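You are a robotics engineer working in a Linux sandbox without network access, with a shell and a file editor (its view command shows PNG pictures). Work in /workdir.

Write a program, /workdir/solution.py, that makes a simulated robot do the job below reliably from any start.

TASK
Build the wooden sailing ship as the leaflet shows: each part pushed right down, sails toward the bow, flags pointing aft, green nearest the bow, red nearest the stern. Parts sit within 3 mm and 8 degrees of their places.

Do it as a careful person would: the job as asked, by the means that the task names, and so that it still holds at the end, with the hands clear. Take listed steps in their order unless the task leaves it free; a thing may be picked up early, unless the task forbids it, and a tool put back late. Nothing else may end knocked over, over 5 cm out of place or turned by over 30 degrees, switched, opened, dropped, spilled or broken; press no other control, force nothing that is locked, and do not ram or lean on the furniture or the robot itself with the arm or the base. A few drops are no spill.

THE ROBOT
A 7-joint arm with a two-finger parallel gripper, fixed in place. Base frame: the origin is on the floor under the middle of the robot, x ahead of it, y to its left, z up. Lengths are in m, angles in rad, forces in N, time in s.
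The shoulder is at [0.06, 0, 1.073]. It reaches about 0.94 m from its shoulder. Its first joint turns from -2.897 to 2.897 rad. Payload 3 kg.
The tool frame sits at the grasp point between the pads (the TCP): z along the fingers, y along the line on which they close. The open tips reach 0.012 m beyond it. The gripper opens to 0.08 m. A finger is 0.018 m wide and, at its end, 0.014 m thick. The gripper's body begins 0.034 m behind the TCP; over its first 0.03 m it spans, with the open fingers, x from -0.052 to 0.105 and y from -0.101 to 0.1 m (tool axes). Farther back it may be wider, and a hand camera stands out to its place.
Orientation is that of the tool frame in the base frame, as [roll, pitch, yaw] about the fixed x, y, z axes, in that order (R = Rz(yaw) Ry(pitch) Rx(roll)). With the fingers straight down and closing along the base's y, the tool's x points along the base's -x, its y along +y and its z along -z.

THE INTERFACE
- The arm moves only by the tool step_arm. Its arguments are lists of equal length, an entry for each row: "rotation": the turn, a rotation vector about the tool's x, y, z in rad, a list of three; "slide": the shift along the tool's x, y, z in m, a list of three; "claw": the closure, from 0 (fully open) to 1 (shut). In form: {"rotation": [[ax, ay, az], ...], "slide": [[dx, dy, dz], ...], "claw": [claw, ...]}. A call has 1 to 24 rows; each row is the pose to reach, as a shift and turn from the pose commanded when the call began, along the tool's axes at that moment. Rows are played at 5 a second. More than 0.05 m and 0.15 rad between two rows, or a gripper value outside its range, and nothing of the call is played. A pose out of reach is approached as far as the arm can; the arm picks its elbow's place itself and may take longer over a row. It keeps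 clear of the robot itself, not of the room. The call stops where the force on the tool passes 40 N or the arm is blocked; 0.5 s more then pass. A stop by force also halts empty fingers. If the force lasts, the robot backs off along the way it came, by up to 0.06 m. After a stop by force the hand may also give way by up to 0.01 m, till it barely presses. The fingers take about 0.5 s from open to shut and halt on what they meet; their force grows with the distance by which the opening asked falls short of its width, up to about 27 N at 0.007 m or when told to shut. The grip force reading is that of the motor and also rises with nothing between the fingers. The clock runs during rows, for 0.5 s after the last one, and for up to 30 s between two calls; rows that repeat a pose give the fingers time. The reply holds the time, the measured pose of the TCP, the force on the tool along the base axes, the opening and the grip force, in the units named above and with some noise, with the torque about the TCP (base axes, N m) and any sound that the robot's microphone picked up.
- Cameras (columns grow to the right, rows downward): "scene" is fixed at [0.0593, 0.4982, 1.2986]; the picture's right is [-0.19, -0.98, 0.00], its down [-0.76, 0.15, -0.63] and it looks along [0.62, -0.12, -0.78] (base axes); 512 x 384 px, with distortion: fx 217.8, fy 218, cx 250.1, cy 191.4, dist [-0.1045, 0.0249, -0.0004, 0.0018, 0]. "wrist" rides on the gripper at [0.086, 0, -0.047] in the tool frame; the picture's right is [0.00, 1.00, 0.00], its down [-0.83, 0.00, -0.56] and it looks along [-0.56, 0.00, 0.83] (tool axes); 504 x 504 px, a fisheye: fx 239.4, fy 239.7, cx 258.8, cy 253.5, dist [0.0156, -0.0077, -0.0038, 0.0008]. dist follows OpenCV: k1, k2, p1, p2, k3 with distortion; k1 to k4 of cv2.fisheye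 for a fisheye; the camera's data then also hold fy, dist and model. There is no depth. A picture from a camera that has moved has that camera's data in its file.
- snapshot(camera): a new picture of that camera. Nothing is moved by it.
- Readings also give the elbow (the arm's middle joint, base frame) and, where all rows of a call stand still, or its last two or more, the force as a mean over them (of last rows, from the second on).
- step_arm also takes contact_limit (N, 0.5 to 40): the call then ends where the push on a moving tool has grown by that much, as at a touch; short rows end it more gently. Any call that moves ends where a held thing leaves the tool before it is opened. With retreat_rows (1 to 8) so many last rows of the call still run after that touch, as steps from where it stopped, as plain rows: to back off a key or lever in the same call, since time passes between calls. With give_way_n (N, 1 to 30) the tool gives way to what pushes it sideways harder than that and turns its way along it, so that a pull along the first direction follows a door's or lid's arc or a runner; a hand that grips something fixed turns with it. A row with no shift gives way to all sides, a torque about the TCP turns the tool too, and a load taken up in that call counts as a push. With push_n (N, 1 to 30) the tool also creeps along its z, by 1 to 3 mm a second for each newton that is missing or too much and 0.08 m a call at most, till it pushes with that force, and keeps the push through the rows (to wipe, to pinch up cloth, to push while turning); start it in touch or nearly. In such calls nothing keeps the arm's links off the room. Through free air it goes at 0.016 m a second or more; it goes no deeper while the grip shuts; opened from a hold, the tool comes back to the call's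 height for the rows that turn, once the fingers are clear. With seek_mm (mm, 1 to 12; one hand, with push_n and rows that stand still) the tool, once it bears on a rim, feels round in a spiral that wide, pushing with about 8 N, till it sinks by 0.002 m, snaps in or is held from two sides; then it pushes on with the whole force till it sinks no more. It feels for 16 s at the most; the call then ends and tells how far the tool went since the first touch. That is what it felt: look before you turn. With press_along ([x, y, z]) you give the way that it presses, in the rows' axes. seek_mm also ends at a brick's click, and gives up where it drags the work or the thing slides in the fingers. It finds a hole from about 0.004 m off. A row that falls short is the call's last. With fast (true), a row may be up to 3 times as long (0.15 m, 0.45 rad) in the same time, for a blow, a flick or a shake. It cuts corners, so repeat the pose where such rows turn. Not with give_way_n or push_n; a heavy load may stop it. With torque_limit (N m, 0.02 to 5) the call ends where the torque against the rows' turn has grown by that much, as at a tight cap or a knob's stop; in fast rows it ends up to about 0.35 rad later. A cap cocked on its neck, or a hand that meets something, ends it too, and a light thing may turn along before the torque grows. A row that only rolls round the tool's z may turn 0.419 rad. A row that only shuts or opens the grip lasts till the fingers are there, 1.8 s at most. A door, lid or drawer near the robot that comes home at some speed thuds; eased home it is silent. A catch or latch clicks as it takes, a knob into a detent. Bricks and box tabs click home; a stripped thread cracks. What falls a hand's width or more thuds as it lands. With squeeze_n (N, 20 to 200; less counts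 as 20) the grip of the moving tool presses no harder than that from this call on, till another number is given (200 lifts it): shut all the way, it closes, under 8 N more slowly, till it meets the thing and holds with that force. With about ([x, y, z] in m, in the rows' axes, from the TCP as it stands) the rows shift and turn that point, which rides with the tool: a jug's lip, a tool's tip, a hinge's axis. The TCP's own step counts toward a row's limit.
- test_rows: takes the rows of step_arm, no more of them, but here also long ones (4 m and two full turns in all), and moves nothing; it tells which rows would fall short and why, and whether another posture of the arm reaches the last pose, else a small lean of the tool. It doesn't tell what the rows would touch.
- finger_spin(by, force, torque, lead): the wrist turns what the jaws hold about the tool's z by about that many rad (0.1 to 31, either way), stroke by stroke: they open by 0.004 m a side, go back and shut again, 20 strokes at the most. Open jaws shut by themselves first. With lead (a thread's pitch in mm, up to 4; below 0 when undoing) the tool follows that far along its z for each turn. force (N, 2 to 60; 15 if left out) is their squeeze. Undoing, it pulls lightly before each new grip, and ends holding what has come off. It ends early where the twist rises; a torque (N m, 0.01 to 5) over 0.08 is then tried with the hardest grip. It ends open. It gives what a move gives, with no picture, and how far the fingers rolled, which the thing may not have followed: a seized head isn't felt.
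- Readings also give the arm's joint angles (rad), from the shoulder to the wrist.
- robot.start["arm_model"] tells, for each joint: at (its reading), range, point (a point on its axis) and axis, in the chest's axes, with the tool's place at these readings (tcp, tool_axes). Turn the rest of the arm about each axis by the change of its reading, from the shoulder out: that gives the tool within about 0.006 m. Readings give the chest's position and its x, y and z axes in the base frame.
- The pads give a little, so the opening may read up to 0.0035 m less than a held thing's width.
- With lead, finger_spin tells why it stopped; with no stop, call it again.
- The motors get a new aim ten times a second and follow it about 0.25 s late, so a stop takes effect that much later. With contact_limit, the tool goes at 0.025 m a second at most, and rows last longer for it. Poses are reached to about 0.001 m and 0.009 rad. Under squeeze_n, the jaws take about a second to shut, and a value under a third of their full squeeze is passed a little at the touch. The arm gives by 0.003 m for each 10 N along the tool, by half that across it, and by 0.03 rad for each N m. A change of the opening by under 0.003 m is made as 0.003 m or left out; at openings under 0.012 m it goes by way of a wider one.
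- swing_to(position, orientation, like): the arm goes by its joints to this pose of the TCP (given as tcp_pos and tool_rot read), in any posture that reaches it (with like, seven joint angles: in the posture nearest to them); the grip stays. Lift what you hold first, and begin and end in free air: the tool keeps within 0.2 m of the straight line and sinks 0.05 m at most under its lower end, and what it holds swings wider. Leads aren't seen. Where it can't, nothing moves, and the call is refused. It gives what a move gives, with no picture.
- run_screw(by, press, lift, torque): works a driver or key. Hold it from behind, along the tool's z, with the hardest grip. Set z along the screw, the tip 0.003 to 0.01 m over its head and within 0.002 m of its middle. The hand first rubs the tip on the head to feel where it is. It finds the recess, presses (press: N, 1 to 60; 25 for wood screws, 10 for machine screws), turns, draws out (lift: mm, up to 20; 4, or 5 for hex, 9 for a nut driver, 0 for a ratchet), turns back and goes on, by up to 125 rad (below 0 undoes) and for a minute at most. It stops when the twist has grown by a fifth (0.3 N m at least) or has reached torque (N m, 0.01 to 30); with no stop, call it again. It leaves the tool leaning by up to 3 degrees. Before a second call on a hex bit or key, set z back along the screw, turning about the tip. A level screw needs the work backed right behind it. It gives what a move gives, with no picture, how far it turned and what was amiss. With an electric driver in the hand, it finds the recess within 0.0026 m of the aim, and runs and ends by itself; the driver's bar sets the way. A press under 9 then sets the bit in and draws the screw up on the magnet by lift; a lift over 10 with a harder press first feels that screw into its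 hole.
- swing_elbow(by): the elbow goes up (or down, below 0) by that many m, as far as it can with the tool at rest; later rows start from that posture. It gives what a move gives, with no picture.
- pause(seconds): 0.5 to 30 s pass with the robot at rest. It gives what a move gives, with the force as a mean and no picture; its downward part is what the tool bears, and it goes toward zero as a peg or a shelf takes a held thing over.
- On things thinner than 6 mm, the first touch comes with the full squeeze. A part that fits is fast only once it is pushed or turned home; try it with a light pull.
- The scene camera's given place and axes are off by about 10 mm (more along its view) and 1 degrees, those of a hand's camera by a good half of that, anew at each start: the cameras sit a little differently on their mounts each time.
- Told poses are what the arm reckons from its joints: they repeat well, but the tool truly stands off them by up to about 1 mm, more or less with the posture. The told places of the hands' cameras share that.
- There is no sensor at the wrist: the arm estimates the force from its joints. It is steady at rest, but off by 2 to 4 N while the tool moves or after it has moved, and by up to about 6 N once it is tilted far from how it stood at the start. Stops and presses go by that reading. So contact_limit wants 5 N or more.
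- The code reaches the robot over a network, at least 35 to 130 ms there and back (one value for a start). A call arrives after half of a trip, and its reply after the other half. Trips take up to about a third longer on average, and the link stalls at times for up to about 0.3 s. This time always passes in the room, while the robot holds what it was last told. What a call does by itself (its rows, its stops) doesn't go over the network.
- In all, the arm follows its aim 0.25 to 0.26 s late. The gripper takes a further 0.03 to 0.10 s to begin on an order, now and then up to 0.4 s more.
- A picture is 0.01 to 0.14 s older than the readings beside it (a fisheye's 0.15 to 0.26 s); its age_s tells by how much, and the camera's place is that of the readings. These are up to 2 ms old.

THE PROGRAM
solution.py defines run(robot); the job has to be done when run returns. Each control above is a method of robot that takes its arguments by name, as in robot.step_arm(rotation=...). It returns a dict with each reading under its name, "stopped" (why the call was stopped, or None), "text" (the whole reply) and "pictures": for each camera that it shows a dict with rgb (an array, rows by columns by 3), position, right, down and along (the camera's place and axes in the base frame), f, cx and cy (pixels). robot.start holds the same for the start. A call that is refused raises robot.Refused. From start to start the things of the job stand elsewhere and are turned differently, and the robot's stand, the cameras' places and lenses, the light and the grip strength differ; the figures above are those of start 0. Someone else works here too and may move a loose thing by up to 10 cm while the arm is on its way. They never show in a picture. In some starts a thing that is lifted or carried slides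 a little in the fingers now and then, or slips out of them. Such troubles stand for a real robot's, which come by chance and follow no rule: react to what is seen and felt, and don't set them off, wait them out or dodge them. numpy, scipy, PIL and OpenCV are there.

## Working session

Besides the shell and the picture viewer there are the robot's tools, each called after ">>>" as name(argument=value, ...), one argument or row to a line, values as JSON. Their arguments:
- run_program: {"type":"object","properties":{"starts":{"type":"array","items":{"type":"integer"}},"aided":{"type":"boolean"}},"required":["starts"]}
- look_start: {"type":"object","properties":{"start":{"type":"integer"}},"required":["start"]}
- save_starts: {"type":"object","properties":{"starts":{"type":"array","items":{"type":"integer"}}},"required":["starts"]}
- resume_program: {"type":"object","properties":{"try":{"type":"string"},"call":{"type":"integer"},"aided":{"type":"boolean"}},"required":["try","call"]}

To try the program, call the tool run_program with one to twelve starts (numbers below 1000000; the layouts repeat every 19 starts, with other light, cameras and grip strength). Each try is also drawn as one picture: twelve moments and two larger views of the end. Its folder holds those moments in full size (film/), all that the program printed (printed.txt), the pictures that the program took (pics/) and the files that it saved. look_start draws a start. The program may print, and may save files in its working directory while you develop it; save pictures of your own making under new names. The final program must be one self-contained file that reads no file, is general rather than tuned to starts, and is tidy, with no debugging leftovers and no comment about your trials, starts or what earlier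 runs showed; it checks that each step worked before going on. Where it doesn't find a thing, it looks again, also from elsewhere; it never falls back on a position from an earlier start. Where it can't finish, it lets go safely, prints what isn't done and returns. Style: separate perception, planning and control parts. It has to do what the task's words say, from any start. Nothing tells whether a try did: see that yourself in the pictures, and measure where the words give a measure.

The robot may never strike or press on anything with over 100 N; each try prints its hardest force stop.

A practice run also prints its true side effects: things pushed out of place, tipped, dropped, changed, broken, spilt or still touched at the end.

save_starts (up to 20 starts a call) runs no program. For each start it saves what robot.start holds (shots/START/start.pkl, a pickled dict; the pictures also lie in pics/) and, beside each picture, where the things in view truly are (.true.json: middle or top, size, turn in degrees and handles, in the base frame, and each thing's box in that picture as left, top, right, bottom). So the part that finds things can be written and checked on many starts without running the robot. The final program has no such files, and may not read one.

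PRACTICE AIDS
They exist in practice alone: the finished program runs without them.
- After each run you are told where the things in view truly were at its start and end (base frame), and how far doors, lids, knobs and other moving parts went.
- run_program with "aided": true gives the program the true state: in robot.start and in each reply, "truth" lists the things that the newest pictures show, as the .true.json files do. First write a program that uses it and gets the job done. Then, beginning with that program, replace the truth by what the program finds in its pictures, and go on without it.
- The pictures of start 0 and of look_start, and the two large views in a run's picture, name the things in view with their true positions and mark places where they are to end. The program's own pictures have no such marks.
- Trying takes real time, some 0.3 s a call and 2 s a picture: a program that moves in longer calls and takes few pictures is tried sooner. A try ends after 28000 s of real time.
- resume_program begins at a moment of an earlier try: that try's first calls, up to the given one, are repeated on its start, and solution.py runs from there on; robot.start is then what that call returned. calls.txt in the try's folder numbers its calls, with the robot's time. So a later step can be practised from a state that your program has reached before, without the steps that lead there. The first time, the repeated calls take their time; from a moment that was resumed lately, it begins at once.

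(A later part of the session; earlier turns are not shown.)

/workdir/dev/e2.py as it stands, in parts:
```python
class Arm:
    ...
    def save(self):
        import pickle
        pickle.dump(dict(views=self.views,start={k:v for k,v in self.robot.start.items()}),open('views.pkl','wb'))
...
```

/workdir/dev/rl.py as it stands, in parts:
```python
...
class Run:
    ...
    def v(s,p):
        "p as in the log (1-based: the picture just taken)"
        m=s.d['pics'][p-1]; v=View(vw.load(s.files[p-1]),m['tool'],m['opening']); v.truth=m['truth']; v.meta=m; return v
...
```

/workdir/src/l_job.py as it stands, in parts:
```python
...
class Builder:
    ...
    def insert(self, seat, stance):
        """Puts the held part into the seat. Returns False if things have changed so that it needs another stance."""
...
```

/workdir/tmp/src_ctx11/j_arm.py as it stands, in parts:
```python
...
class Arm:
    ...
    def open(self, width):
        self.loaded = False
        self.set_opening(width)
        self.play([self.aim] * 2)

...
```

```bash
cd /workdir && cat src/h_plan.py src/j_arm.py
```

```text
# =============================================================================
# Planning: keeping clear of things
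# =============================================================================

class Scene:
    """What is known of the things on the bench."""

    def __init__(self):
        self.bench = self.hull = None
        self.fixtures, self.loose, self.seated = [], [], {}
        self.ever_filled = set()  # seats
        self.doubted = []  # loose parts that could not be taken, and so may have been seen wrongly
        self.cleared = []  # places from which parts were put aside since one was seated
        self.clutter = np.zeros((0, 3))
        self.failures = []  # poses of the tool in which something went wrong
        self.detours = collections.Counter()  # how often a part of each kind was put down since one was seated
        self.caution = 1.0  # the share of the usual least room that the hand has to keep

    @property
    def ship(self):
        return [self.hull, *self.seated.values()] if self.hull else []

    @property
    def things(self):
        return self.ship + self.fixtures + self.loose

    def add(self, things):
        for thing in things:
            (self.loose if thing.kind in PARTS else self.fixtures).append(thing)
            self.clutter = self.clutter[thing.clearance(self.clutter) > 12 * MM]
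            alike = [other for other in self.things if other.kind is thing.kind]
            for other in [other for other in alike if other in self.doubted][:max(0, len(alike) - thing.kind.count)]:
                self.remove(other)

    def remove(self, thing):
        (self.loose if thing.kind in PARTS else self.fixtures).remove(thing)

    def fill(self, seat, part):
        self.seated[seat] = part
        self.ever_filled.add(seat)
        self.detours[part.kind], self.doubted, self.cleared = 0, [], []

    def as_seated(self, seats):
        """The parts as they would sit in those of the seats that are empty."""
        return [Thing(seat.kind, self.hull.pose @ seat.poses[0]) for seat in seats if seat not in self.seated]

    def unseat(self, seat):
        """Takes back the part in the seat and those on top of it."""
        self.seated.pop(seat, None)
        for other in [other for other in self.seated if other.base is seat]:
            self.unseat(other)

    def lacking(self):
        known = collections.Counter(thing.kind for thing in self.things if thing not in self.doubted)
        return collections.Counter({kind: kind.count for kind in RACKS + PARTS}) - known

    def move_ship(self, hull_pose):
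        change = hull_pose @ inverse(self.hull.pose)
        for thing in self.ship:
            thing.pose = change @ thing.pose

    def obstacles(self, without=(), more=()):
        return Obstacles([thing for thing in self.things + list(more) if thing not in without], self)


class Obstacles:
    """Points on everything that the robot has to keep clear of."""

    CELL, CORNER = 5 * MM, np.array([-1.0, -1.0])

    def __init__(self, bodies, scene):
        self.failures, self.caution = scene.failures, scene.caution
        self.points = np.concatenate([apply(body.pose, body.shape.rough) for body in bodies] + [scene.clutter]).astype(np.float32)

    def near(self, point, radius):
        return self.points[np.sum(np.square(self.points[:, :2] - point[:2]), 1) < radius ** 2]

    def mistrust(self, tool):
        """A cost for poses like those in which something went wrong."""
        return sum(2.0 for other in self.failures for apart, angle in [gap(tool, other)] if apart < 15 * MM and angle < 20 * DEG)

    def cells(self, points):
        return tuple(np.moveaxis(((points[..., :2] - self.CORNER) / self.CELL).astype(int).clip(0, 499), -1, 0))

    def tree(self):
        return cKDTree(self.points)

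    def link_room(self, links):
        """The share of room that the arm keeps, for each row of balls on its links."""
        return (self.tree.query(links, distance_upper_bound=0.12)[0].min(1) - LINK_RADIUS - 0.008 * self.caution) / 0.035

    def heights(self):
        heights = np.full((500, 500), BENCH_Z, np.float32)
        np.maximum.at(heights, self.cells(self.points), self.points[:, 2])
        return heights

    def floor_plan(self, height):
        """For each cell, how far it is to anything that stands higher than this."""
        return ndimage.distance_transform_edt(self.heights < BENCH_Z + height) * self.CELL

    def skyline(self):
        """The height above which it is safe to travel."""
        return cv2.dilate(self.heights, cv2.getStructuringElement(cv2.MORPH_ELLIPSE, (11, 11))) + 0.022

    def needed_lift(self, tools, links, load=None):
        """How far each of the tool's poses has to be raised to be above the skyline; load is given in the tool's frame."""
        points = HAND_OUTLINE if load is None else np.r_[HAND_OUTLINE, apply(load.pose, load.shape.rough[::5])]
        ring = np.array([LINK_RADIUS * share * level(angle) - LINK_RADIUS * np.sqrt(1 - share ** 2) * EZ
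                         for share in (0.45, 0.95) for angle in np.arange(0, 360, 30) * DEG])
        points = np.concatenate([spread_over(tools, points), (links[:, :, None] + ring).reshape(len(links), -1, 3)], 1)
        return np.maximum((self.skyline[self.cells(points)] - points[..., 2]).max(1), 0)


LINK_RADIUS = 0.065
HAND_OUTLINE = np.concatenate([PALM.rough[PALM.rough[:, 2] > -0.11][::2], PALM.corners,
                               np.mgrid[-10:11:20, -54:55:18, 10:11].reshape(3, -1).T * MM])
RISE = np.array([0, 8, 18, 30, 48, 72, 100, 135, 175, 220]) * MM
BACK_OFF = 30 * MM


def room_share(shape, points, least, plenty):
    """1 where the points stay plenty away from the shape, falling to 0 where they come as near as least."""
    for axis in (2, 0, 1):
        points = points[np.abs(points[:, axis] - shape.middle[axis]) < shape.size[axis] / 2 + plenty]
    return min(1, (shape.clearance(points).min() - least) / (plenty - least)) if len(points) else 1


def hand_room(points, width, shifts, caution=1.0, own=False):
    """The share of room that the hand keeps from points in the tool's frame, when it is shifted in these ways."""
    least = 1
    for shift in shifts:
        moved = points - shift.astype(np.float32)
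        jaws = moved[np.abs(moved[:, 0]) < 17 * MM]
        outside = np.abs(jaws[:, 1]) - width / 2
        jaws[:, 1] = outside - (PAD_GAP if own else outside.clip(0, PAD_GAP))
        least = min(least, room_share(FINGER, jaws, *((1.4 * MM, 3 * MM) if own else (1.8 * MM * caution, 4.5 * MM))),
                    room_share(PALM, moved, *((3 * MM, 6 * MM) if own else (4 * MM * caution, 14 * MM))))
        if least <= 0:
            break
    return least


class Stance:
    """How the hand stands at a part. It comes and goes along way, and straight up from there."""

    def __init__(self, grasp, tool, joints, way, cost):
        self.grasp, self.tool, self.joints, self.way, self.cost = grasp, tool, joints, way, cost
        self.width, self.part = grasp.widths[0], tool @ inverse(grasp.poses[0])


class Site:
    """The stances at a part, for each of the grasps with the part at each of the poses; they are worked out on demand."""

    def __init__(self, kin, kind, poses, grasps, obstacles):
        self.kin, self.kind, self.grasps, self.obstacles = kin, kind, grasps, obstacles
        self.tools = np.array(poses)[:, None] @ grasps.poses
        self.bounds = posture_cost(self.tools, grasps.widths)
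        self.points = [obstacles.near(apply(at, kind.shape.middle), 0.24 + kind.shape.radius) for at in poses]
        self.stances = {}

    def costs(self, picks):
        """The costs of the stances for these grasps, a row for each of the part's poses."""
        keys = list(itertools.product(range(len(self.tools)), picks))
        self.work_out([key for key in keys if key not in self.stances and np.isfinite(self.bounds[key])])
        return np.reshape([self.stances[key].cost if self.stances.get(key) else np.inf for key in keys], (len(self.tools), -1))

    def stance(self, k):
        """The best stance for a grasp, or None."""
        return self.stances.get((self.costs([k]).argmin(), k))

    def work_out(self, keys):
        self.stances.update(dict.fromkeys(keys))
        free = [(key, room, way) for key in keys for room, way in [self.hand_way(*key)] if room > 0]
        if not free:
            return
        tools = np.array([self.tools[key] for key, _, _ in free])
        joints, reached = self.kin.solve(tools)
        raised, reached_too = self.kin.solve(tools + 0.06 * np.outer((0, 0, 1, 0), (0, 0, 0, 1)), joints, steps=8)
        strains = np.maximum(self.kin.strain(joints), self.kin.strain(raised))
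        link_rooms = self.obstacles.link_room(self.kin.links(joints))
        for n, (key, room, way) in enumerate(free):
            if reached[n] and reached_too[n] and link_rooms[n] > 0:
                cost = self.bounds[key] + strains[n] + 2.5 * (1 - min(room, link_rooms[n])) ** 2 + self.obstacles.mistrust(tools[n])
                self.stances[key] = Stance(self.grasps.only([key[1]]), tools[n], joints[n], way, cost)

    def hand_way(self, place, k):
        """The share of room that the hand has as it comes and goes, and the way that it takes."""
        tool, width, points = self.tools[place, k], self.grasps.widths[k], self.points[place]
        up = tool[2, :3]
        points = apply(inverse(tool).astype(np.float32), points[points[:, 2] > hand_bottom(tool, width) - 0.02])
        room = hand_room(points, width, np.outer(RISE, up), self.obstacles.caution)
        if room > 0 and width > 0 and up[2] > -0.999:
            own = apply(inverse(self.grasps.poses[k]), self.kind.shape.rough)
            if hand_room(own, width, np.outer(RISE[1:6], up), own=True) < 0.3:
                shifts = np.r_[np.outer((0.3, 0.65), -BACK_OFF * EZ), np.outer(RISE, up) - BACK_OFF * EZ]
                room = min(room, hand_room(points, width, shifts, self.obstacles.caution), hand_room(own, width, shifts[2:8], own=True))
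                return room, -BACK_OFF * tool[:3, 2]
        return room, np.zeros(3)


def cheapest(bounds, costs, limit=np.inf):
    """The index with the least cost, and that cost. bounds are lower bounds, by which most costs need not be worked out."""
    best, order, size = None, np.argsort(bounds), 12
    while len(order := order[bounds[order] < limit - 0.05]):
        values = costs(order[:size], limit)
        if values.min() < limit:
            best, limit = order[values.argmin()], values.min()
        order, size = order[size:], min(2 * size, 300)
    return best, limit


def best_pick(site, onward=0.0, then=None, limit=np.inf):
    """The best stance to take a part in, and the whole cost with what follows: a cost for each grasp, or a site."""
    def costs(picks, limit):
        values = given[picks] + site.costs(picks).min(0)
        if then is not None:
            hopeful = values + following[picks] < limit
            values[hopeful] += then.costs(picks[hopeful]).min(0)
            values[~hopeful] = np.inf
        return values

    given, following = site.grasps.costs + onward, 0 if then is None else then.bounds.min(0)
    k, cost = cheapest(given + site.bounds.min(0) + following, costs, limit)
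    return (None, np.inf) if k is None else (site.stance(k), cost)


def route(kin, obstacles, start, posture, goal, load=None):
    """Poses that lead over everything, from straight above start to goal, itself raised over the skyline; or None."""
    ends, joints = np.array([start, goal]), np.array([posture, kin.solve([goal])[0][0]])
    ends[:, 2, 3] += obstacles.needed_lift(ends, kin.links(joints), load)
    joints, reached = kin.solve(ends, joints, margin=0.05, steps=10)
    if not reached[1]:
        return None
    joints = np.linspace(*joints, 50)
    tools = kin.forward(joints)[0]
    tools[[0, -1]] = ends
    for _ in range(2):
        heights = tools[:, 2, 3] + obstacles.needed_lift(tools, kin.links(joints), load)
        for _ in range(1500):
            heights[1:-1] = np.maximum(heights[1:-1], (heights[:-2] + heights[2:]) / 2)
        tools[:, 2, 3] = heights
        joints, reached = kin.solve(tools, joints, margin=0.05, steps=6)
        reached[[0, -1]] = True
        tools[~reached] = kin.forward(joints)[0][~reached]
    return tools


# =============================================================================
# Control: the arm
# =============================================================================

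class Trouble(Exception):
    """Something did not go as planned."""


class FellShort(Trouble):
    """The arm did not come to where it was sent."""


class Stuck(Exception):
    """The job cannot be finished."""


class Arm:
    """Moves the tool. Rows count from the commanded pose, which is therefore kept track of as aim."""

    FULL_OPENING = 0.08
    FAST, STEADY, GENTLE, SLOW = 0.045, 0.02, 0.01, 0.005  # lengths of rows

    def __init__(self, robot):
        self.robot = robot
        self.read(robot.start)
        self.aim, self.closure = self.tool, 1 - min(self.opening / self.FULL_OPENING, 1)
        self.mount = inverse(self.tool) @ camera_pose(robot.start["pictures"]["wrist"])
        self.loaded = False

    def read(self, reply):
        self.tool = pose(Rotation.from_euler("xyz", reply["tool_rot"]).as_matrix(), reply["tcp_pos"])
        self.joints, self.opening = np.array(reply["joint angles"]), reply["gripper_width"]
        self.force = np.linalg.norm(reply["force"])
        self.reply = reply  #DBG

    def order(self, control, **arguments):
        try:
            reply = control(**arguments)
        except self.robot.Refused as refusal:
            raise Trouble("the robot refused a move") from refusal
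        self.read(reply)
        sound(reply)  #DBG
        return reply

    def play(self, poses, **options):
        """Goes through the poses; tells whether it came to the last one without being stopped."""
        for first in range(0, len(poses), 20):
            some = np.array(poses[first:first + 20])
            rows = inverse(self.aim) @ some
            reply = self.order(self.robot.step_arm, rotation=turn_vector(rows[:, :3, :3]).tolist(), slide=rows[:, :3, 3].tolist(),
                               claw=[self.closure] * len(rows), **options)
            if reply["stopped"] and "as much as was asked" not in reply["stopped"]: log("STOP", reply["stopped"], show(self.tool))  #DBG
            short = "out of reach" in reply["text"]
            self.aim = self.tool if reply["stopped"] or short else some[-1]
            if self.loaded and self.empty:
                self.loaded = False
                raise Trouble("the part slipped out of the fingers")
            if short and self.misses(10 * MM, poses[-1]):
                raise FellShort("the arm fell short")
            if reply["stopped"] or short:
                return not reply["stopped"]
        return True

    @property
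    def empty(self):
        return self.opening < 0.4 * MM

    def rows(self, poses, step):
        """Evenly spaced rows from the commanded pose through these poses."""
        poses = [self.aim, *poses]
        times = np.cumsum([0] + [max(apart / step, angle / 0.135) + 1e-6 for apart, angle in map(gap, poses, poses[1:])])
        places = np.interp(np.linspace(0, times[-1], int(times[-1]) + 2)[1:], times, np.arange(len(poses)))
        return [between(poses[k], poses[k + 1], place - k) for place in places for k in [min(int(place), len(poses) - 2)]]

    def follow(self, poses, step):
        """Moves through free air along the poses and comes to rest."""
        if not self.play(self.rows(poses, step) + [poses[-1]] * (2 if step > self.STEADY else 1)):
            raise Trouble("the arm was stopped on its way")
        if self.misses(3 * MM) and self.force > 10:
            log("BLOCKED", show(inverse(self.aim) @ self.tool), self.joints, self.reply["force"])  #DBG
            self.play(self.rows([shifted(self.tool, 0.02 * EZ)], self.GENTLE))
            raise Trouble("the hand met something")
        if self.misses(6 * MM):
            log("  lag", show(inverse(self.aim) @ self.tool))  #DBG
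            self.play([self.aim] * 3)
        if self.misses(3 * MM):
            if self.misses(5 * MM): log("SHORT", show(inverse(self.aim) @ self.tool), self.joints, self.reply["force"])  #DBG
            far, self.aim = self.misses(10 * MM), self.tool
            if far:
                raise FellShort("the arm fell short")

    def misses(self, limit, goal=None):
        apart, angle = gap(self.aim if goal is None else goal, self.tool)
        return max(apart, 0.12 * angle) > limit

    def corrected(self, goal):
        """The pose to command so that the tool truly comes to a goal nearby."""
        return goal @ inverse(self.tool) @ self.aim

    def move(self, goal, step=STEADY):
        self.follow([self.corrected(goal)], step)

    def feel(self, poses, force, step=SLOW):
        """Moves slowly through the poses, but stops where it meets this force; tells whether it came to the last."""
        return self.play(self.rows([self.corrected(at) for at in poses], step), contact_limit=force)

    def creep(self, goal):
        """Moves in among things, where it should touch nothing."""
        if not self.feel([goal], 9, self.STEADY) and gap(self.tool, goal)[0] > 2 * MM:
            log("TOUCH", show(inverse(goal) @ self.tool), self.joints, self.reply["force"])  #DBG
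            self.move(shifted(self.tool, 0.01 * EZ), self.GENTLE)
            raise Trouble("something is in the way")

    def ease_off(self):
        """Stops pushing."""
        self.play([self.tool] * 2)

    def set_opening(self, width):
        """The fingers go to this width with the next move."""
        self.closure = 1 - min(width / self.FULL_OPENING, 1)

    def open(self, width):
        self.loaded = False
        self.set_opening(width)
        self.play([self.aim] * 2)

    def shut(self):
        self.set_opening(0)
        self.play([self.aim] * 3)

    def raise_elbow(self):
        self.order(self.robot.swing_elbow, by=0.2)
        self.aim = self.tool

    def look(self):
        reply = self.robot.snapshot(camera="wrist")
        picture = reply["pictures"]["wrist"]
        self.tool = camera_pose(picture) @ inverse(self.mount)
        keep(self, reply)  #DBG
        return View(picture, self.tool, self.opening)
```

```bash
cd /workdir && python - <<'E'
from PIL import Image
ims=[Image.open(f'runs/029_start212/pics/{n}_wrist.png').convert('RGB') for n in ('075','078','082','084','087','091')]
W=Image.new('RGB',(504*3,504*2))
for k,i in enumerate(ims): W.paste(i,(504*(k%3),504*(k//3)))
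W.save('tmp/v.png')
E
ls runs/029_start212/pics | head -80 | tr '\n' ' '; cat dev/rl.py
```

```text
000_scene.json 000_scene.png 000_wrist.json 000_wrist.png 002_wrist.json 002_wrist.png 005_wrist.json 005_wrist.png 007_wrist.json 007_wrist.png 011_wrist.json 011_wrist.png 013_wrist.json 013_wrist.png 016_wrist.json 016_wrist.png 018_wrist.json 018_wrist.png 020_wrist.json 020_wrist.png 023_wrist.json 023_wrist.png 025_wrist.json 025_wrist.png 027_wrist.json 027_wrist.png 031_wrist.json 031_wrist.png 033_wrist.json 033_wrist.png 036_wrist.json 036_wrist.png 038_wrist.json 038_wrist.png 040_wrist.json 040_wrist.png 043_wrist.json 043_wrist.png 045_wrist.json 045_wrist.png 047_wrist.json 047_wrist.png 050_wrist.json 050_wrist.png 052_wrist.json 052_wrist.png 054_wrist.json 054_wrist.png 057_wrist.json 057_wrist.png 059_wrist.json 059_wrist.png 061_wrist.json 061_wrist.png 064_wrist.json 064_wrist.png 066_wrist.json 066_wrist.png 068_wrist.json 068_wrist.png 071_wrist.json 071_wrist.png 073_wrist.json 073_wrist.png 075_wrist.json 075_wrist.png 078_wrist.json 078_wrist.png 082_wrist.json 082_wrist.png 084_wrist.json 084_wrist.png 087_wrist.json 087_wrist.png 091_wrist.json 091_wrist.png 093_wrist.json 093_wrist.png 096_wrist.json 096_wrist.png from common import *
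import os
def rdir(run,start=None): return glob.glob(f'/workdir/runs/{run:03d}_start{"*" if start is None else start}')[0]
class Run:
    def __init__(s,run,start=None):
        s.dir=rdir(run,start); s.d=pickle.load(open(s.dir+'/state.pkl','rb'))
        s.files=sorted(glob.glob(f'{s.dir}/pics/*_wrist.png'),key=lambda f:int(f.split('/')[-1].split('_')[0]))
        s.files=s.files[len(s.files)-max(len(s.files)-1,0):]
        s.states=s.d['states']; View.mount_error=s.states[0]['mount_error']
    def v(s,p):
        "p as in the log (1-based: the picture just taken)"
        m=s.d['pics'][p-1]; v=View(vw.load(s.files[p-1]),m['tool'],m['opening']); v.truth=m['truth']; v.meta=m; return v
    def state(s,call): return [x for x in s.states if x['call']<=call][-1]
    def scene(s,call):
        st=s.state(call); sc=Scene(); kinds={k.name:k for k in RACKS+PARTS+[LEAFLET]}
        sc.bench,sc.hull,sc.failures=st['bench'],Thing(HULL,st['hull']),st['failures']
        sc.add([Thing(kinds[n],p) for n,p in st['things']]); sc.clutter=st['clutter']
        sc.seated.update({seat:Thing(seat.kind,st['seated'][seat.name]) for seats in STEPS for seat in seats if seat.name in st['seated']})
        return sc
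SEATS={s.name:s for seats in STEPS for s in seats}
```

View /workdir/tmp/v.png

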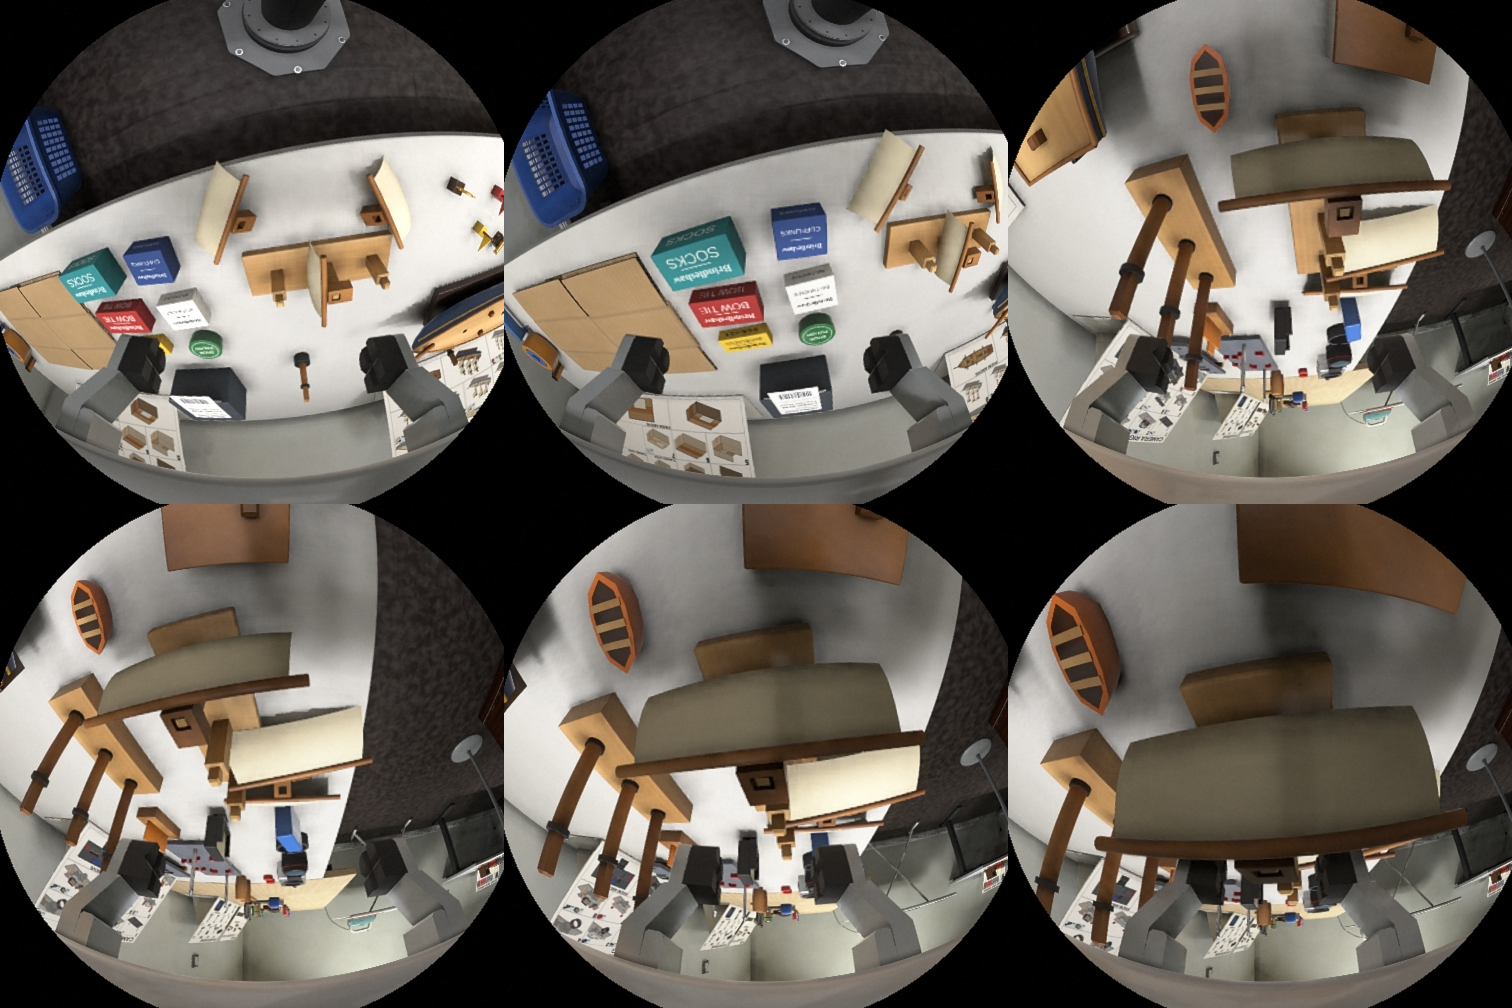

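```bash
cd /workdir && python - <<'E'
from PIL import Image
ims=[Image.open(f'runs/029_start212/pics/{n}_wrist.png').convert('RGB') for n in ('093','096','102','104','106','108')]
W=Image.new('RGB',(504*3,504*2))
for k,i in enumerate(ims): W.paste(i,(504*(k%3),504*(k//3)))
W.save('tmp/v.png')
E
cat > tmp/r8.py <<'E'
import sys; sys.path.insert(0,'/workdir/dev')
from rl import *
r=Run(29,212)
for p in range(33,41):
    m=r.d['pics'][p-1]; print(p,m['call'],m['tool'][:3,3].round(4),m['opening'],m['joints'].round(2))
E
python tmp/r8.py
```

```text
33 69 [0.545  0.4363 0.8873] 0.08 [ 0.66  0.48  0.06  1.97  0.29  0.51 -0.92]
34 71 [0.4668 0.4498 0.8819] 0.08 [ 0.74  0.38  0.09  2.16  0.28  0.4  -0.82]
35 74 [0.5055 0.443  0.8469] 0.0346 [ 0.68  0.5   0.1   2.07  0.29  0.38 -0.89]
36 77 [0.5054 0.4425 0.8124] 0.0346 [ 0.7   0.58  0.08  2.05  0.32  0.33 -0.93]
37 79 [0.5053 0.4426 0.8122] 0.0176 [ 0.7   0.58  0.08  2.05  0.32  0.33 -0.93]
38 82 [0.5056 0.4427 0.8524] 0.0176 [ 0.71  0.49  0.06  2.06  0.3   0.4  -0.89]
39 86 [ 0.7133 -0.0272  0.9008] 0.0 [ 0.3   0.56 -0.39  1.78  0.27  0.86 -0.17]
40 88 [0.7795 0.088  0.8766] 0.0 [ 0.24  1.08 -0.27  0.84  0.28  1.56  0.06]
```

View /workdir/tmp/v.png

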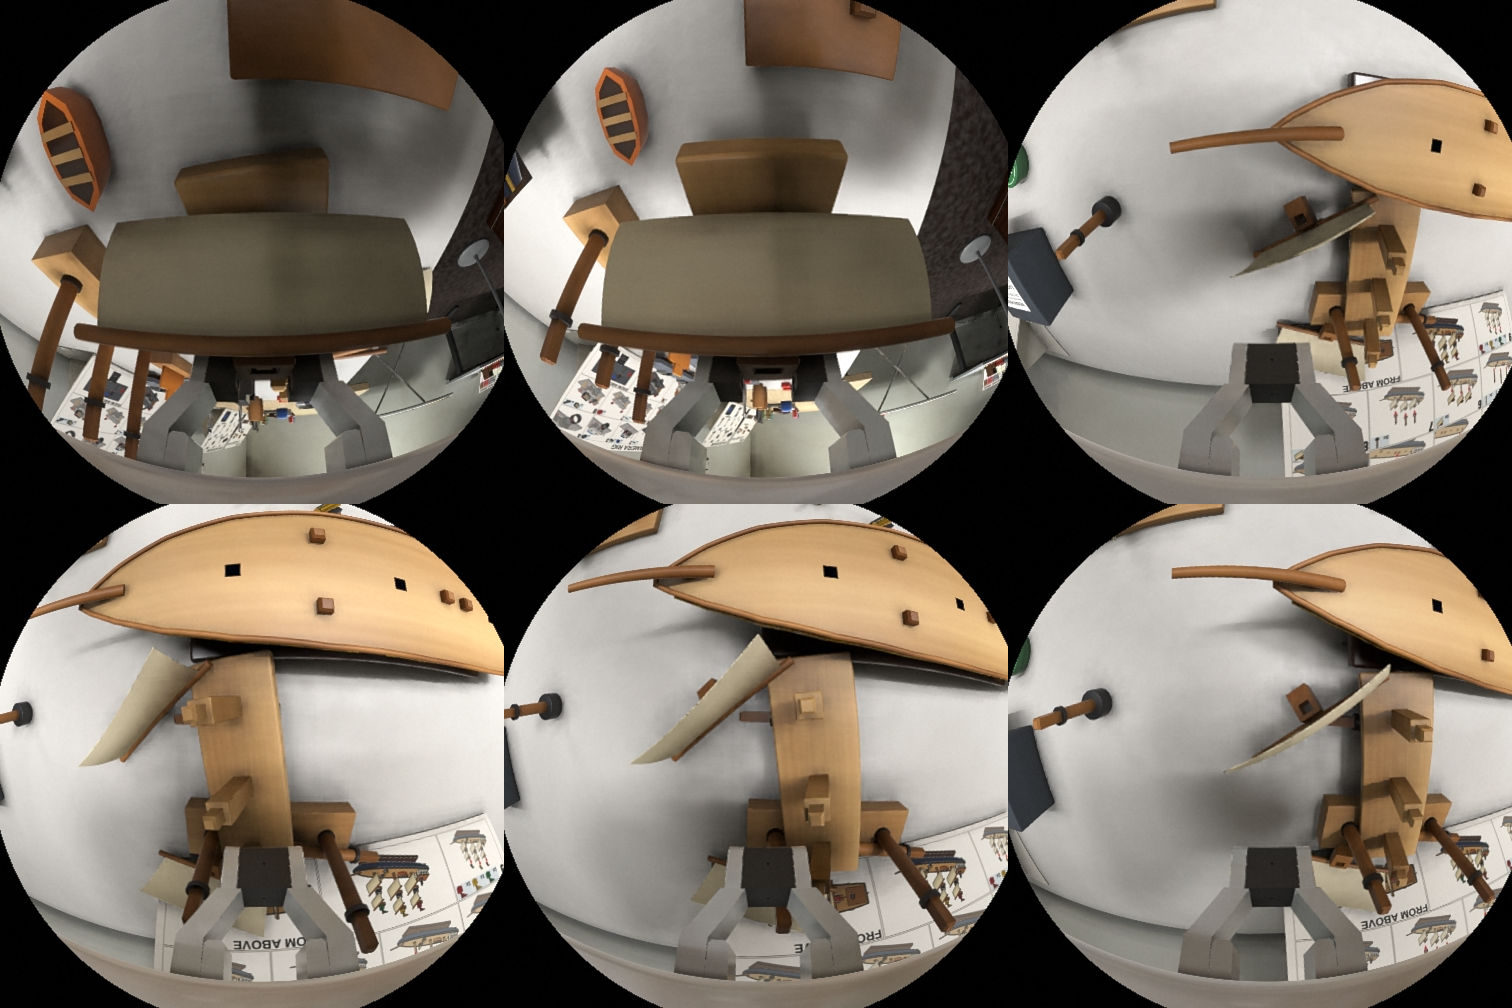

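```bash
cd /workdir && for s in 213 214 215 216; do echo "== $s"; grep -E "MOVE|DROP|laid|found|TROUBLE|tipped|miss|TOUCH|rolling|STOP|BLOCKED|UNSEAT|nipped|dragged|SEATED|Trace|Error" runs/029_start$s/log.txt | cut -c1-150; done
```

```text
== 213
  80 c65 p32 found 23 lacking []
  80 c65 p32 MOVE lifeboat@416,321 -> lifeboat direct 0.5 w23 tilt 9
 129 c81 p38 DROP lifeboat [415.2 357.1 854.8|-103.3 -141.0 2.4]
 131 c83 p38 TROUBLE dropped for practice
 145 c95 p44 found ['lifeboat@413,353'] lacking []
 145 c95 p44 MOVE lifeboat@413,353 -> lifeboat  6.9 w40 tilt 13
 166 c99 p46 MOVE lifeboat@413,353 -> lifeboat  7.0 w40 tilt 13
 210 c126 p55   laid lifeboat@433,306 0.76 [5.3 3.1 0.3|-0.0 0.1 -0.1] T(-0 0 -1) y-0 t0/0
 210 c126 p55 MOVE lifeboat@433,306 -> lifeboat direct 0.5 w23 tilt 9
 251 c161 p66   SEATED lifeboat
 251 c161 p66 MOVE short mast@179,719 -> short mast at the bow direct 0.3 w8 tilt 0
 296 c197 p77   SEATED short mast at the bow
 296 c197 p77 MOVE long mast@125,803 -> long mast in the middle direct 0.3 w8 tilt 9
 316 c213 p83 DROP long mast [196.0 726.2 906.7|-151.2 81.9 17.7]
 318 c215 p83 TROUBLE dropped for practice
 329 c227 p89 found ['long mast a-89 r0@251,677'] lacking []
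 329 c227 p89 MOVE short mast@152,761 -> short mast at the stern direct 0.6 w8 tilt 0
 378 c263 p100   SEATED short mast at the stern
 378 c263 p100 MOVE long mast a-89 r0@251,677 -> long mast in the middle  12.2 w13 tilt 15
 456 c292 p109   laid long mast a-90 r33@635,321 0.76 [1.5 3.5 -1.9|2.1 0.2 -33.4] T(-0 1 -0) y1 t90/90
 456 c292 p109 MOVE long mast a-90 r0@635,321 -> long mast in the middle  12.5 w12 tilt 15
 484 c296 p111 MOVE long mast a-90 r0@635,321 -> long mast in the middle  12.6 w12 tilt 15
 550 c323 p120   laid long mast a-89 r3@465,288 0.69 [1.4 3.2 -0.8|0.9 0.1 -3.9] T(2 0 -1) y-0 t90/90
 550 c323 p120 MOVE long mast a-89 r0@465,288 -> long mast in the middle  13.6 w21 tilt 0
 623 c352 p129   laid long mast a-90 r14@691,363 0.66 [1.1 1.4 -0.6|0.8 0.1 -15.0] T(-2 -1 -1) y-0 t90/90
 623 c352 p129 MOVE long mast a-90 r0@691,363 -> long mast in the middle  14.0 w12 tilt 0
 655 c357 p131 MOVE long mast a-89 r0@690,362 -> long mast in the middle  14.1 w12 tilt 0
 717 c385 p140   laid long mast a-89 r33@692,363 0.81 [0.0 0.3 -1.0|-0.4 0.1 -33.3] T(-1 1 0) y-1 t90/90
 717 c385 p140 MOVE long mast a-89 r0@692,363 -> long mast in the middle  15.3 w12 tilt 0
 802 c422 p152   laid long mast a-89 r32@690,363 0.78 [0.5 -1.0 -1.5|-0.4 0.2 -32.8] T(1 1 -0) y-0 t90/90
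 802 c422 p152 MOVE long mast a-89 r0@690,363 -> long mast in the middle  15.5 w8 tilt 0
 828 c427 p154 MOVE long mast a-179 r-89@691,363 -> long mast in the middle  15.7 w8 tilt 0
 899 c457 p163   laid long mast a-82 r-88@479,290 0.82 [-0.2 -0.5 -0.2|0.2 -0.1 -1.3] T(-1 0 -0) y180 t90/90
 899 c457 p163 MOVE topmast@348,371 -> None  10.3 w8 tilt 0
 924 c473 p169 DROP topmast [363.9 400.2 879.5|87.1 -145.9 21.8]
 926 c475 p169 TROUBLE dropped for practice
 938 c487 p175 found ['topmast a-98 r0@374,301'] lacking []
 938 c487 p175 MOVE small sail a-43 r0@366,238 -> None  11.3 w18 tilt 2
 952 c491 p177 MOVE small sail a-44 r-8@363,234 -> None  12.2 w18 tilt 9
 965 c495 p179 MOVE small sail a-43 r0@364,226 -> None  11.4 w18 tilt 11
1008 c523 p188   laid small sail a-43 r0@689,369 0.71 [1.4 0.7 -0.3|-0.2 0.0 -0.2] T(-2 0 1) y0 t43/43
1008 c523 p188 MOVE long mast a0 r-89@479,290 -> long mast in the middle direct 11.6 w8 tilt 45
1050 c547 p196 TROUBLE the arm fell short
1074 c563 p197 TROUBLE the place is out of reach
1095 c577 p198 TROUBLE the place is out of reach
1120 c594 p199 TROUBLE the place is out of reach
1142 c613 p200 TROUBLE the place is out of reach
1171 c629 p203   laid long mast a53 r-88@196,841 0.75 [-2.9 -0.2 -0.2|0.6 -0.4 0.8] T(0 -0 -0) y-179 t90/89
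1171 c629 p203 MOVE long mast a0 r-89@196,841 -> long mast in the middle direct 12.1 w8 tilt 44
1192 c634 p205 TROUBLE the arm would touch something
1192 c634 p205 MOVE long mast a0 r-89@196,841 -> long mast in the middle direct 14.3 w8 tilt 45
1220 c639 p207 TROUBLE the arm would touch something
1220 c639 p207 MOVE long mast a0 r-89@196,841 -> long mast in the middle direct 16.4 w8 tilt 45
1255 c644 p209 TROUBLE the arm would touch something
1255 c644 p209 MOVE long mast a0 r-89@196,841 -> long mast in the middle direct 18.4 w8 tilt 45
1333 c691 p223   SEATED long mast in the middle
1333 c691 p223 MOVE large sail@-25,707 -> large sail at the bow direct 1.3 w18 tilt 0
1393 c741 p236   SEATED large sail at the bow
1393 c741 p236 MOVE large sail@23,680 -> large sail in the middle direct 1.3 w18 tilt 0
1436 c777 p247   SEATED large sail in the middle
1436 c777 p247 MOVE large sail@71,653 -> large sail at the stern direct 1.3 w18 tilt 0
1483 c820 p259   SEATED large sail at the stern
1483 c820 p259 MOVE topmast@672,245 -> topmast at the bow direct 0.2 w8 tilt 0
1506 c836 p265 DROP topmast [613.0 296.7 871.4|110.2 -135.0 -1.2]
1508 c838 p265 TROUBLE dropped for practice
1519 c850 p271 found ['topmast a98 r0@538,258'] lacking []
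1519 c850 p271 MOVE topmast@542,520 -> topmast at the bow direct 3.0 w8 tilt 27
1576 c900 p283   SEATED topmast at the bow
1576 c900 p283 MOVE topmast a-98 r0@374,301 -> topmast in the middle  9.1 w18 tilt 45
1643 c928 p292   laid topmast@347,350 0.71 [1.9 1.5 0.2|0.1 0.0 -4.5] T(-1 -1 -1) y-93 t0/0
1643 c928 p292 MOVE topmast@347,350 -> topmast in the middle direct 0.3 w8 tilt 0
1680 c963 p303   SEATED topmast in the middle
1680 c963 p303 MOVE topmast a98 r0@538,258 -> topmast at the stern  22.6 w14 tilt 0
1761 c993 p313   laid topmast a98 r0@146,482 0.78 [-1.1 2.3 1.8|0.9 1.2 0.1] T?
1761 c993 p313 MOVE topmast a98 r0@146,482 -> topmast at the stern  9.0 w20 tilt 45
1844 c1027 p324   laid topmast@345,353 0.71 [0.0 0.2 0.2|-0.0 -0.0 -2.1] T?
== 214
  80 c65 p32 found 23 lacking []
  80 c65 p32 MOVE lifeboat@486,513 -> lifeboat  5.0 w39 tilt 15
 156 c107 p44   SEATED lifeboat
 156 c107 p44 MOVE short mast@229,757 -> short mast at the bow direct 0.2 w8 tilt 0
 206 c144 p55   SEATED short mast at the bow
 206 c144 p55 MOVE long mast@145,811 -> long mast in the middle direct 0.3 w8 tilt 9
 232 c161 p61 DROP long mast [185.6 751.5 1001.6|-151.3 -81.4 -15.7]
 234 c163 p61 TROUBLE dropped for practice
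 249 c176 p67 found ['long mast a-179 r86@173,695'] lacking []
 249 c176 p67 MOVE short mast@187,784 -> short mast at the stern direct 0.3 w8 tilt 0
 293 c212 p78   SEATED short mast at the stern
 293 c212 p78 MOVE large sail@100,621 -> None  18.5 w18 tilt 9
 349 c240 p87   laid large sail a-28 r0@701,291 0.61 [3.4 -0.6 -1.5|0.1 22.0 -0.5] T?
 349 c240 p87 MOVE long mast a-179 r86@173,695 -> long mast in the middle  12.5 w28 tilt 15
 421 c269 p96   laid long mast a-89 r75@145,495 0.68 [1.1 0.6 -1.1|-0.1 0.2 15.0] T(9 5 -0) y0 t90/90
 421 c269 p96 MOVE long mast a0 r89@145,495 -> long mast in the middle direct 3.6 w8 tilt 45
 498 c342 p111 BLOCKED [-2.7 -0.0 -3.1|-0.1 -0.3 -0.2] [ 0.909  0.798  0.068  1.208  0.093  1.936 -2.96 ] [-0.7, -0.1, 10.1]
 500 c343 p111 TROUBLE the hand met something
 523 c357 p114   laid long mast a-89 r14@147,492 0.69 [3.2 -0.2 -0.5|0.6 0.9 75.0] T(9 5 1) y-0 t90/90
 523 c357 p114 MOVE long mast a-89 r0@147,492 -> long mast in the middle direct 4.6 w8 tilt 45
 555 c380 p122 TOUCH [-3.0 0.5 -3.3|-0.0 -0.0 -0.2] [ 0.909  0.789  0.07   1.22   0.094  1.932 -2.962] [-2.1, -0.5, 2.1]
 557 c381 p122 TROUBLE something is in the way
 580 c395 p125   laid long mast a-90 r3@144,492 0.60 [1.3 -2.0 0.9|0.7 -0.1 -4.0] T(13 8 -1) y2 t90/90
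 580 c395 p125 MOVE long mast a-90 r0@144,492 -> long mast in the middle direct 4.6 w8 tilt 45
 617 c420 p134 BLOCKED [-4.1 1.1 -3.6|0.2 -0.5 0.2] [ 0.187  0.232  0.749  2.3   -2.084  0.241  2.077] [0.1, 0.5, 14.6]
 618 c421 p134 TROUBLE the hand met something
 642 c435 p137   laid long mast a-89 r14@147,493 0.75 [0.3 -3.8 -1.8|-0.0 0.1 -15.0] T(9 6 0) y-0 t90/90
 642 c435 p137 MOVE long mast a-89 r0@147,493 -> long mast in the middle direct 6.6 w8 tilt 45
 744 c523 p153 TROUBLE the part does not go in
 767 c537 p156   laid long mast a-89 r14@146,495 0.75 [-0.8 -1.1 -1.6|0.1 0.2 -15.0] T(9 5 1) y-0 t90/90
 767 c537 p156 MOVE long mast a-89 r0@146,495 -> long mast in the middle direct 6.6 w8 tilt 45
 803 c562 p165 BLOCKED [-5.3 0.7 -4.8|0.2 -0.1 -0.0] [ 0.648  0.948  0.517  1.079 -0.14   2.061 -2.78 ] [-2.0, -1.9, 19.1]
 804 c563 p165 TROUBLE the hand met something
 833 c579 p169   laid long mast a-89 r-3@147,494 0.71 [-0.6 -1.7 -1.7|0.6 0.9 3.0] T(9 5 0) y-164 t90/89
 833 c579 p169 MOVE long mast a-89 r0@147,494 -> long mast in the middle direct 6.6 w8 tilt 44
 869 c604 p178 BLOCKED [-3.2 -1.2 -3.6|0.0 -0.4 0.3] [ 0.264  0.213  0.668  2.302 -2.059  0.218  2.073] [-3.2, 0.4, 12.2]
 870 c605 p178 TROUBLE the hand met something
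 893 c619 p181   laid long mast a-89 r-14@145,496 0.75 [0.0 0.1 -1.5|0.4 0.0 15.0] T(9 5 0) y-180 t90/90
 893 c619 p181 MOVE long mast a-89 r0@145,496 -> long mast in the middle direct 8.6 w8 tilt 45
 966 c676 p194 STOP stopped in row 2: the held thing left the tool; the commanded pose is now the measured one [358.3 479.7 939.1|-53.7 127.9 21.3]
 966 c676 p194 TROUBLE the part slipped out of the fingers
 981 c689 p200 found [] lacking ['long mast']
 981 c689 p200 found [] lacking ['long mast']
1038 c732 p221 found [] lacking ['long mast']
1038 c732 p221 MOVE small sail a-43 r0@329,250 -> None  4.5 w18 tilt 7
1094 c761 p231   laid small sail a-43 r0@124,505 0.69 [1.5 -0.3 -0.9|-0.1 -0.0 -0.1] T(1 -1 1) y0 t43/43
1108 c773 p237 found [] lacking ['long mast']
1108 c773 p237 MOVE small sail a-90 r32@573,143 -> None  7.7 w0 tilt 0
1123 c780 p239   tipped [0.4 -0.3 -0.7|0.1 -0.2 0.1] [-2.3, -0.8, 1.6]
1128 c785 p241   laid small sail a-42 r9@557,155 0.33 [10.9 2.2 -4.4|1.0 -0.5 -12.4] T?
1140 c797 p247 found ['small sail a-49 r6@556,154'] lacking ['long mast']
1140 c797 p247 MOVE small sail a-49 r6@556,154 -> None  6.5 w18 tilt 15
1185 c825 p256   laid small sail a-43 r0@618,101 0.03 [1.2 -0.9 -1.5|1.9 -0.0 2.1] T?
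1197 c837 p262 found ['small sail a-43 r0@635,110'] lacking ['long mast']
1213 c849 p268 found [] lacking ['long mast']
1213 c849 p268 MOVE small sail a-43 r0@635,110 -> None  6.4 w18 tilt 7
1261 c879 p277   laid small sail a-43 r0@190,692 0.55 [2.0 -0.2 -1.3|-0.1 0.0 -0.2] T?
1275 c891 p283 found [] lacking ['long mast']
1321 c933 p304 found [] lacking ['long mast']
1379 c975 p325 found [] lacking ['long mast']
1436 c1017 p346 found [] lacking ['long mast']
1490 c1059 p367 found [] lacking ['long mast']
1545 c1101 p388 found [] lacking ['long mast']
== 215
  86 c67 p32 found 23 lacking []
  86 c67 p32 MOVE large sail@655,515 -> None  12.1 w23 tilt 15
 163 c97 p41   laid large sail a-50 r0@761,-248 0.62 [4.5 -0.2 -5.3|0.1 -0.2 0.1] T(0 -3 0) y0 t51/51
 163 c97 p41 MOVE lifeboat@575,519 -> lifeboat  6.3 w39 tilt 0
 194 c114 p47 DROP lifeboat [587.3 472.2 844.0|0.6 -176.4 -5.9]
 197 c116 p47 TROUBLE dropped for practice
 208 c128 p53 found ['lifeboat@597,569', 'large sail a-90 r0@552,424'] lacking []
 208 c128 p53 MOVE large sail@671,567 -> None  12.9 w18 tilt 18
 276 c155 p62   laid large sail a-50 r0@510,308 0.55 [6.7 -0.3 -7.8|-0.4 -0.1 -0.3] T(1 -2 0) y-1 t51/51
 276 c155 p62 MOVE lifeboat@597,569 -> lifeboat  5.6 w37 tilt 13
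 286 c159 p64 MOVE lifeboat@598,570 -> lifeboat  5.9 w37 tilt 13
 330 c187 p73   laid lifeboat@528,53 0.72 [0.5 -4.9 -0.2|0.0 0.1 -0.6] T(0 -1 -0) y-1 t0/0
 330 c187 p73 MOVE lifeboat@528,53 -> lifeboat direct 0.7 w23 tilt 0
 370 c222 p84   SEATED lifeboat
 370 c222 p84 MOVE short mast@838,430 -> short mast at the bow direct 2.0 w8 tilt 36
 401 c226 p86 MOVE short mast@840,429 -> short mast at the bow direct 1.8 w8 tilt 36
 451 c263 p97   SEATED short mast at the bow
 451 c263 p97 MOVE long mast@788,516 -> long mast in the middle direct 1.7 w8 tilt 36
 475 c279 p103 DROP long mast [744.4 381.3 922.4|-153.4 -41.9 -56.5]
 478 c281 p103 TROUBLE dropped for practice
 494 c294 p109 found ['long mast a-89 r0@787,325'] lacking []
 494 c294 p109 MOVE short mast@813,473 -> short mast at the stern direct 2.1 w8 tilt 36
 550 c327 p120 TROUBLE the part has passed its seat
 578 c342 p124   laid short mast a-89 r-5@538,534 0.73 [1.7 -0.1 0.6|-2.3 2.6 -84.9] T(0 0 0) y0 t90/90
 578 c342 p124 MOVE short mast a-89 r0@538,534 -> short mast at the stern direct 4.0 w8 tilt 45
 631 c379 p135   SEATED short mast at the stern
 673 c391 p141 found ['long mast a0 r89@787,325'] lacking []
 673 c391 p141 MOVE large sail a-90 r0@552,424 -> None  7.0 w0 tilt 0
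 718 c399 p143   tipped [0.3 -0.1 -0.0|0.3 0.3 -0.3] [1.9, 0.7, -2.4]
 723 c404 p145   laid large sail a-50 r0@545,417 0.63 [1.5 0.1 -1.6|-0.1 -0.1 -0.1] T?
 739 c417 p151 found [] lacking ['long mast']
 739 c417 p151 found [] lacking ['long mast']
 739 c417 p151 MOVE large sail a-50 r0@545,417 -> None  11.1 w30 tilt 13
 809 c445 p160   laid large sail a-50 r0@539,547 0.48 [6.9 1.2 -8.3|-1.7 0.0 -1.4] T?
 822 c457 p166 found ['large sail a-50 r0@539,547'] lacking ['long mast']
 839 c469 p172 found [] lacking ['long mast']
 839 c469 p172 found [] lacking ['long mast']
 839 c469 p172 MOVE large sail a-50 r0@539,547 -> None  7.6 w18 tilt 6
 913 c498 p181   laid large sail a-50 r0@751,-165 0.70 [0.9 0.4 -0.7|0.3 -0.0 0.3] T?
 927 c510 p187 found [] lacking ['long mast']
1000 c552 p208 found [] lacking ['long mast']
1044 c564 p214 found ['long mast a0 r89@787,325'] lacking []
1117 c606 p235 found [] lacking ['long mast']
1190 c648 p256 found [] lacking ['long mast']
1263 c690 p277 found [] lacking ['long mast']
1337 c732 p298 found [] lacking ['long mast']
== 216
  77 c65 p32 found 23 lacking []
  77 c65 p32 MOVE lifeboat@458,307 -> lifeboat direct 0.4 w23 tilt 9
 125 c82 p38 DROP lifeboat [463.8 319.7 828.7|8.7 171.6 1.5]
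 127 c84 p38 TROUBLE dropped for practice
 139 c96 p44 found ['lifeboat@464,320'] lacking []
 139 c96 p44 MOVE lifeboat@464,320 -> lifeboat direct 2.4 w23 tilt 0
 188 c132 p55   SEATED lifeboat
 188 c132 p55 MOVE short mast@342,685 -> short mast at the bow direct 0.3 w8 tilt 0
 239 c167 p66   SEATED short mast at the bow
 239 c167 p66 MOVE long mast@290,771 -> long mast in the middle direct 0.3 w8 tilt 9
 280 c202 p77   SEATED long mast in the middle
 280 c202 p77 MOVE short mast@316,728 -> short mast at the stern direct 0.2 w8 tilt 0
 299 c218 p83 DROP short mast [387.3 637.4 934.5|153.4 -87.1 -12.6]
 302 c220 p83 TROUBLE dropped for practice
 313 c232 p89 found ['short mast a-89 r0@423,683'] lacking []
 313 c232 p89 MOVE short mast a-89 r0@423,683 -> short mast at the stern  13.8 w23 tilt 0
 346 c236 p91 MOVE short mast a-89 r0@423,684 -> short mast at the stern  13.8 w23 tilt 0
 415 c264 p100   laid short mast a-89 r14@333,396 0.54 [0.3 3.9 -1.0|0.1 0.1 -15.0] T(-0 11 0) y-180 t90/90
 415 c264 p100 MOVE short mast a-89 r0@333,396 -> short mast at the stern direct 4.1 w8 tilt 45
 536 c365 p121 TROUBLE the part does not go in
 561 c379 p124   laid short mast a-89 r-14@334,396 0.64 [0.5 2.5 -0.1|-0.2 0.0 15.0] T(-0 10 0) y180 t90/90
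 561 c379 p124 MOVE short mast a-89 r0@334,396 -> short mast at the stern direct 6.1 w8 tilt 45
 629 c435 p137 BLOCKED [-3.1 -0.4 -3.3|0.0 -0.1 -0.1] [ 1.424  0.529 -0.494  2.243 -0.065 -0.382  0.377] [-0.1, -2.0, 12.7]
 630 c436 p137 TROUBLE the hand met something
 654 c449 p140   laid short mast a-90 r14@341,397 0.61 [0.3 -4.3 -1.6|0.2 0.0 -15.0] T(-0 11 0) y180 t90/90
 654 c449 p140 MOVE short mast a-90 r0@341,397 -> short mast at the stern direct 7.1 w8 tilt 45
 692 c472 p149 BLOCKED [-4.4 0.5 -4.7|-0.1 -0.3 0.1] [ 1.642  0.822 -0.658  1.508 -0.311  1.208  2.042] [0.9, 0.7, 17.8]
 694 c473 p149 TROUBLE the hand met something
 716 c486 p152   laid short mast a-89 r14@339,395 0.66 [0.1 -1.0 -0.1|-0.1 0.0 -15.0] T(-1 11 0) y-180 t90/90
 716 c486 p152 MOVE short mast a-89 r0@339,395 -> short mast at the stern direct 8.1 w8 tilt 45
 810 c567 p168 BLOCKED [-4.1 0.0 -4.2|0.1 -1.0 0.1] [ 1.471  0.531 -0.559  2.25  -0.141 -0.368  0.461] [0.3, -2.6, 22.4]
 812 c568 p168 TROUBLE the hand met something
 833 c581 p171   laid short mast a-89 r0@339,396 0.61 [0.4 -1.6 -0.8|0.4 0.6 0.3] T(-0 11 -0) y-114 t90/89
 833 c581 p171 MOVE short mast a-89 r0@339,396 -> short mast at the stern direct 8.7 w8 tilt 44
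 871 c604 p180 BLOCKED [-3.8 1.4 -5.8|-0.3 -0.3 0.3] [ 1.667  0.845 -0.695  1.497 -0.276  1.215  2.023] [1.6, 0.5, 18.3]
 872 c605 p180 TROUBLE the hand met something
 894 c618 p183   laid short mast a-89 r14@338,395 0.66 [0.1 0.3 -0.3|-0.0 0.0 -15.0] T(-1 11 0) y180 t90/90
 894 c618 p183 MOVE short mast a-89 r0@338,395 -> short mast at the stern direct 10.1 w8 tilt 45
1041 c735 p210   laid short mast@508,268 0.38 [0.3 0.5 0.5|-0.0 0.1 0.7] T(-1 -1 -0) y179 t180/0
1055 c747 p216 found ['short mast a179 r0@508,267'] lacking []
1055 c747 p216 MOVE short mast a179 r0@508,267 -> short mast at the stern  26.7 w12 tilt 45
1126 c774 p225   laid short mast a-110 r-87@465,296 0.80 [2.1 -2.3 0.2|-0.9 -0.9 -2.6] T(-0 -1 -1) y0 t90/91
1126 c774 p225 MOVE short mast a-179 r-89@465,296 -> short mast at the stern  25.3 w8 tilt 1
1204 c804 p234   laid short mast a-90 r-75@413,301 0.69 [-4.2 -0.5 1.3|-0.2 0.4 -15.0] T(0 -1 0) y0 t90/90
1204 c804 p234 MOVE short mast a-179 r-89@413,301 -> short mast at the stern direct 10.0 w8 tilt 45
1272 c854 p247   SEATED short mast at the stern
1272 c854 p247 MOVE cabin@650,482 -> None  6.1 w60 tilt 9
1329 c883 p256   laid cabin@468,290 0.68 [4.0 0.5 -0.4|0.0 0.0 0.3] T(-1 -1 0) y-0 t0/0
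1329 c883 p256 MOVE large sail@218,590 -> large sail at the bow direct 1.3 w18 tilt 0
1393 c933 p269   SEATED large sail at the bow
1393 c933 p269 MOVE large sail@192,638 -> large sail in the middle direct 1.3 w18 tilt 0
1434 c969 p280   SEATED large sail in the middle
1434 c969 p280 MOVE large sail a-50 r0@284,482 -> large sail at the stern  8.2 w18 tilt 12
1477 c998 p289   laid large sail a-50 r0@319,443 0.70 [0.5 -0.7 0.1|0.0 -0.0 -0.0] T?
1477 c998 p289 MOVE large sail a-50 r0@319,443 -> large sail at the stern direct 2.7 w18 tilt 51
1528 c1041 p301   SEATED large sail at the stern
1528 c1041 p301 MOVE topmast@766,284 -> topmast at the bow direct 0.2 w8 tilt 0
1597 c1104 p316   SEATED topmast at the bow
1597 c1104 p316 MOVE topmast@604,80 -> topmast in the middle direct 0.2 w8 tilt 0
1642 c1141 p327   SEATED topmast in the middle
1642 c1141 p327 MOVE topmast@739,237 -> topmast at the stern direct 0.2 w8 tilt 0
1680 c1176 p338   SEATED topmast at the stern
```

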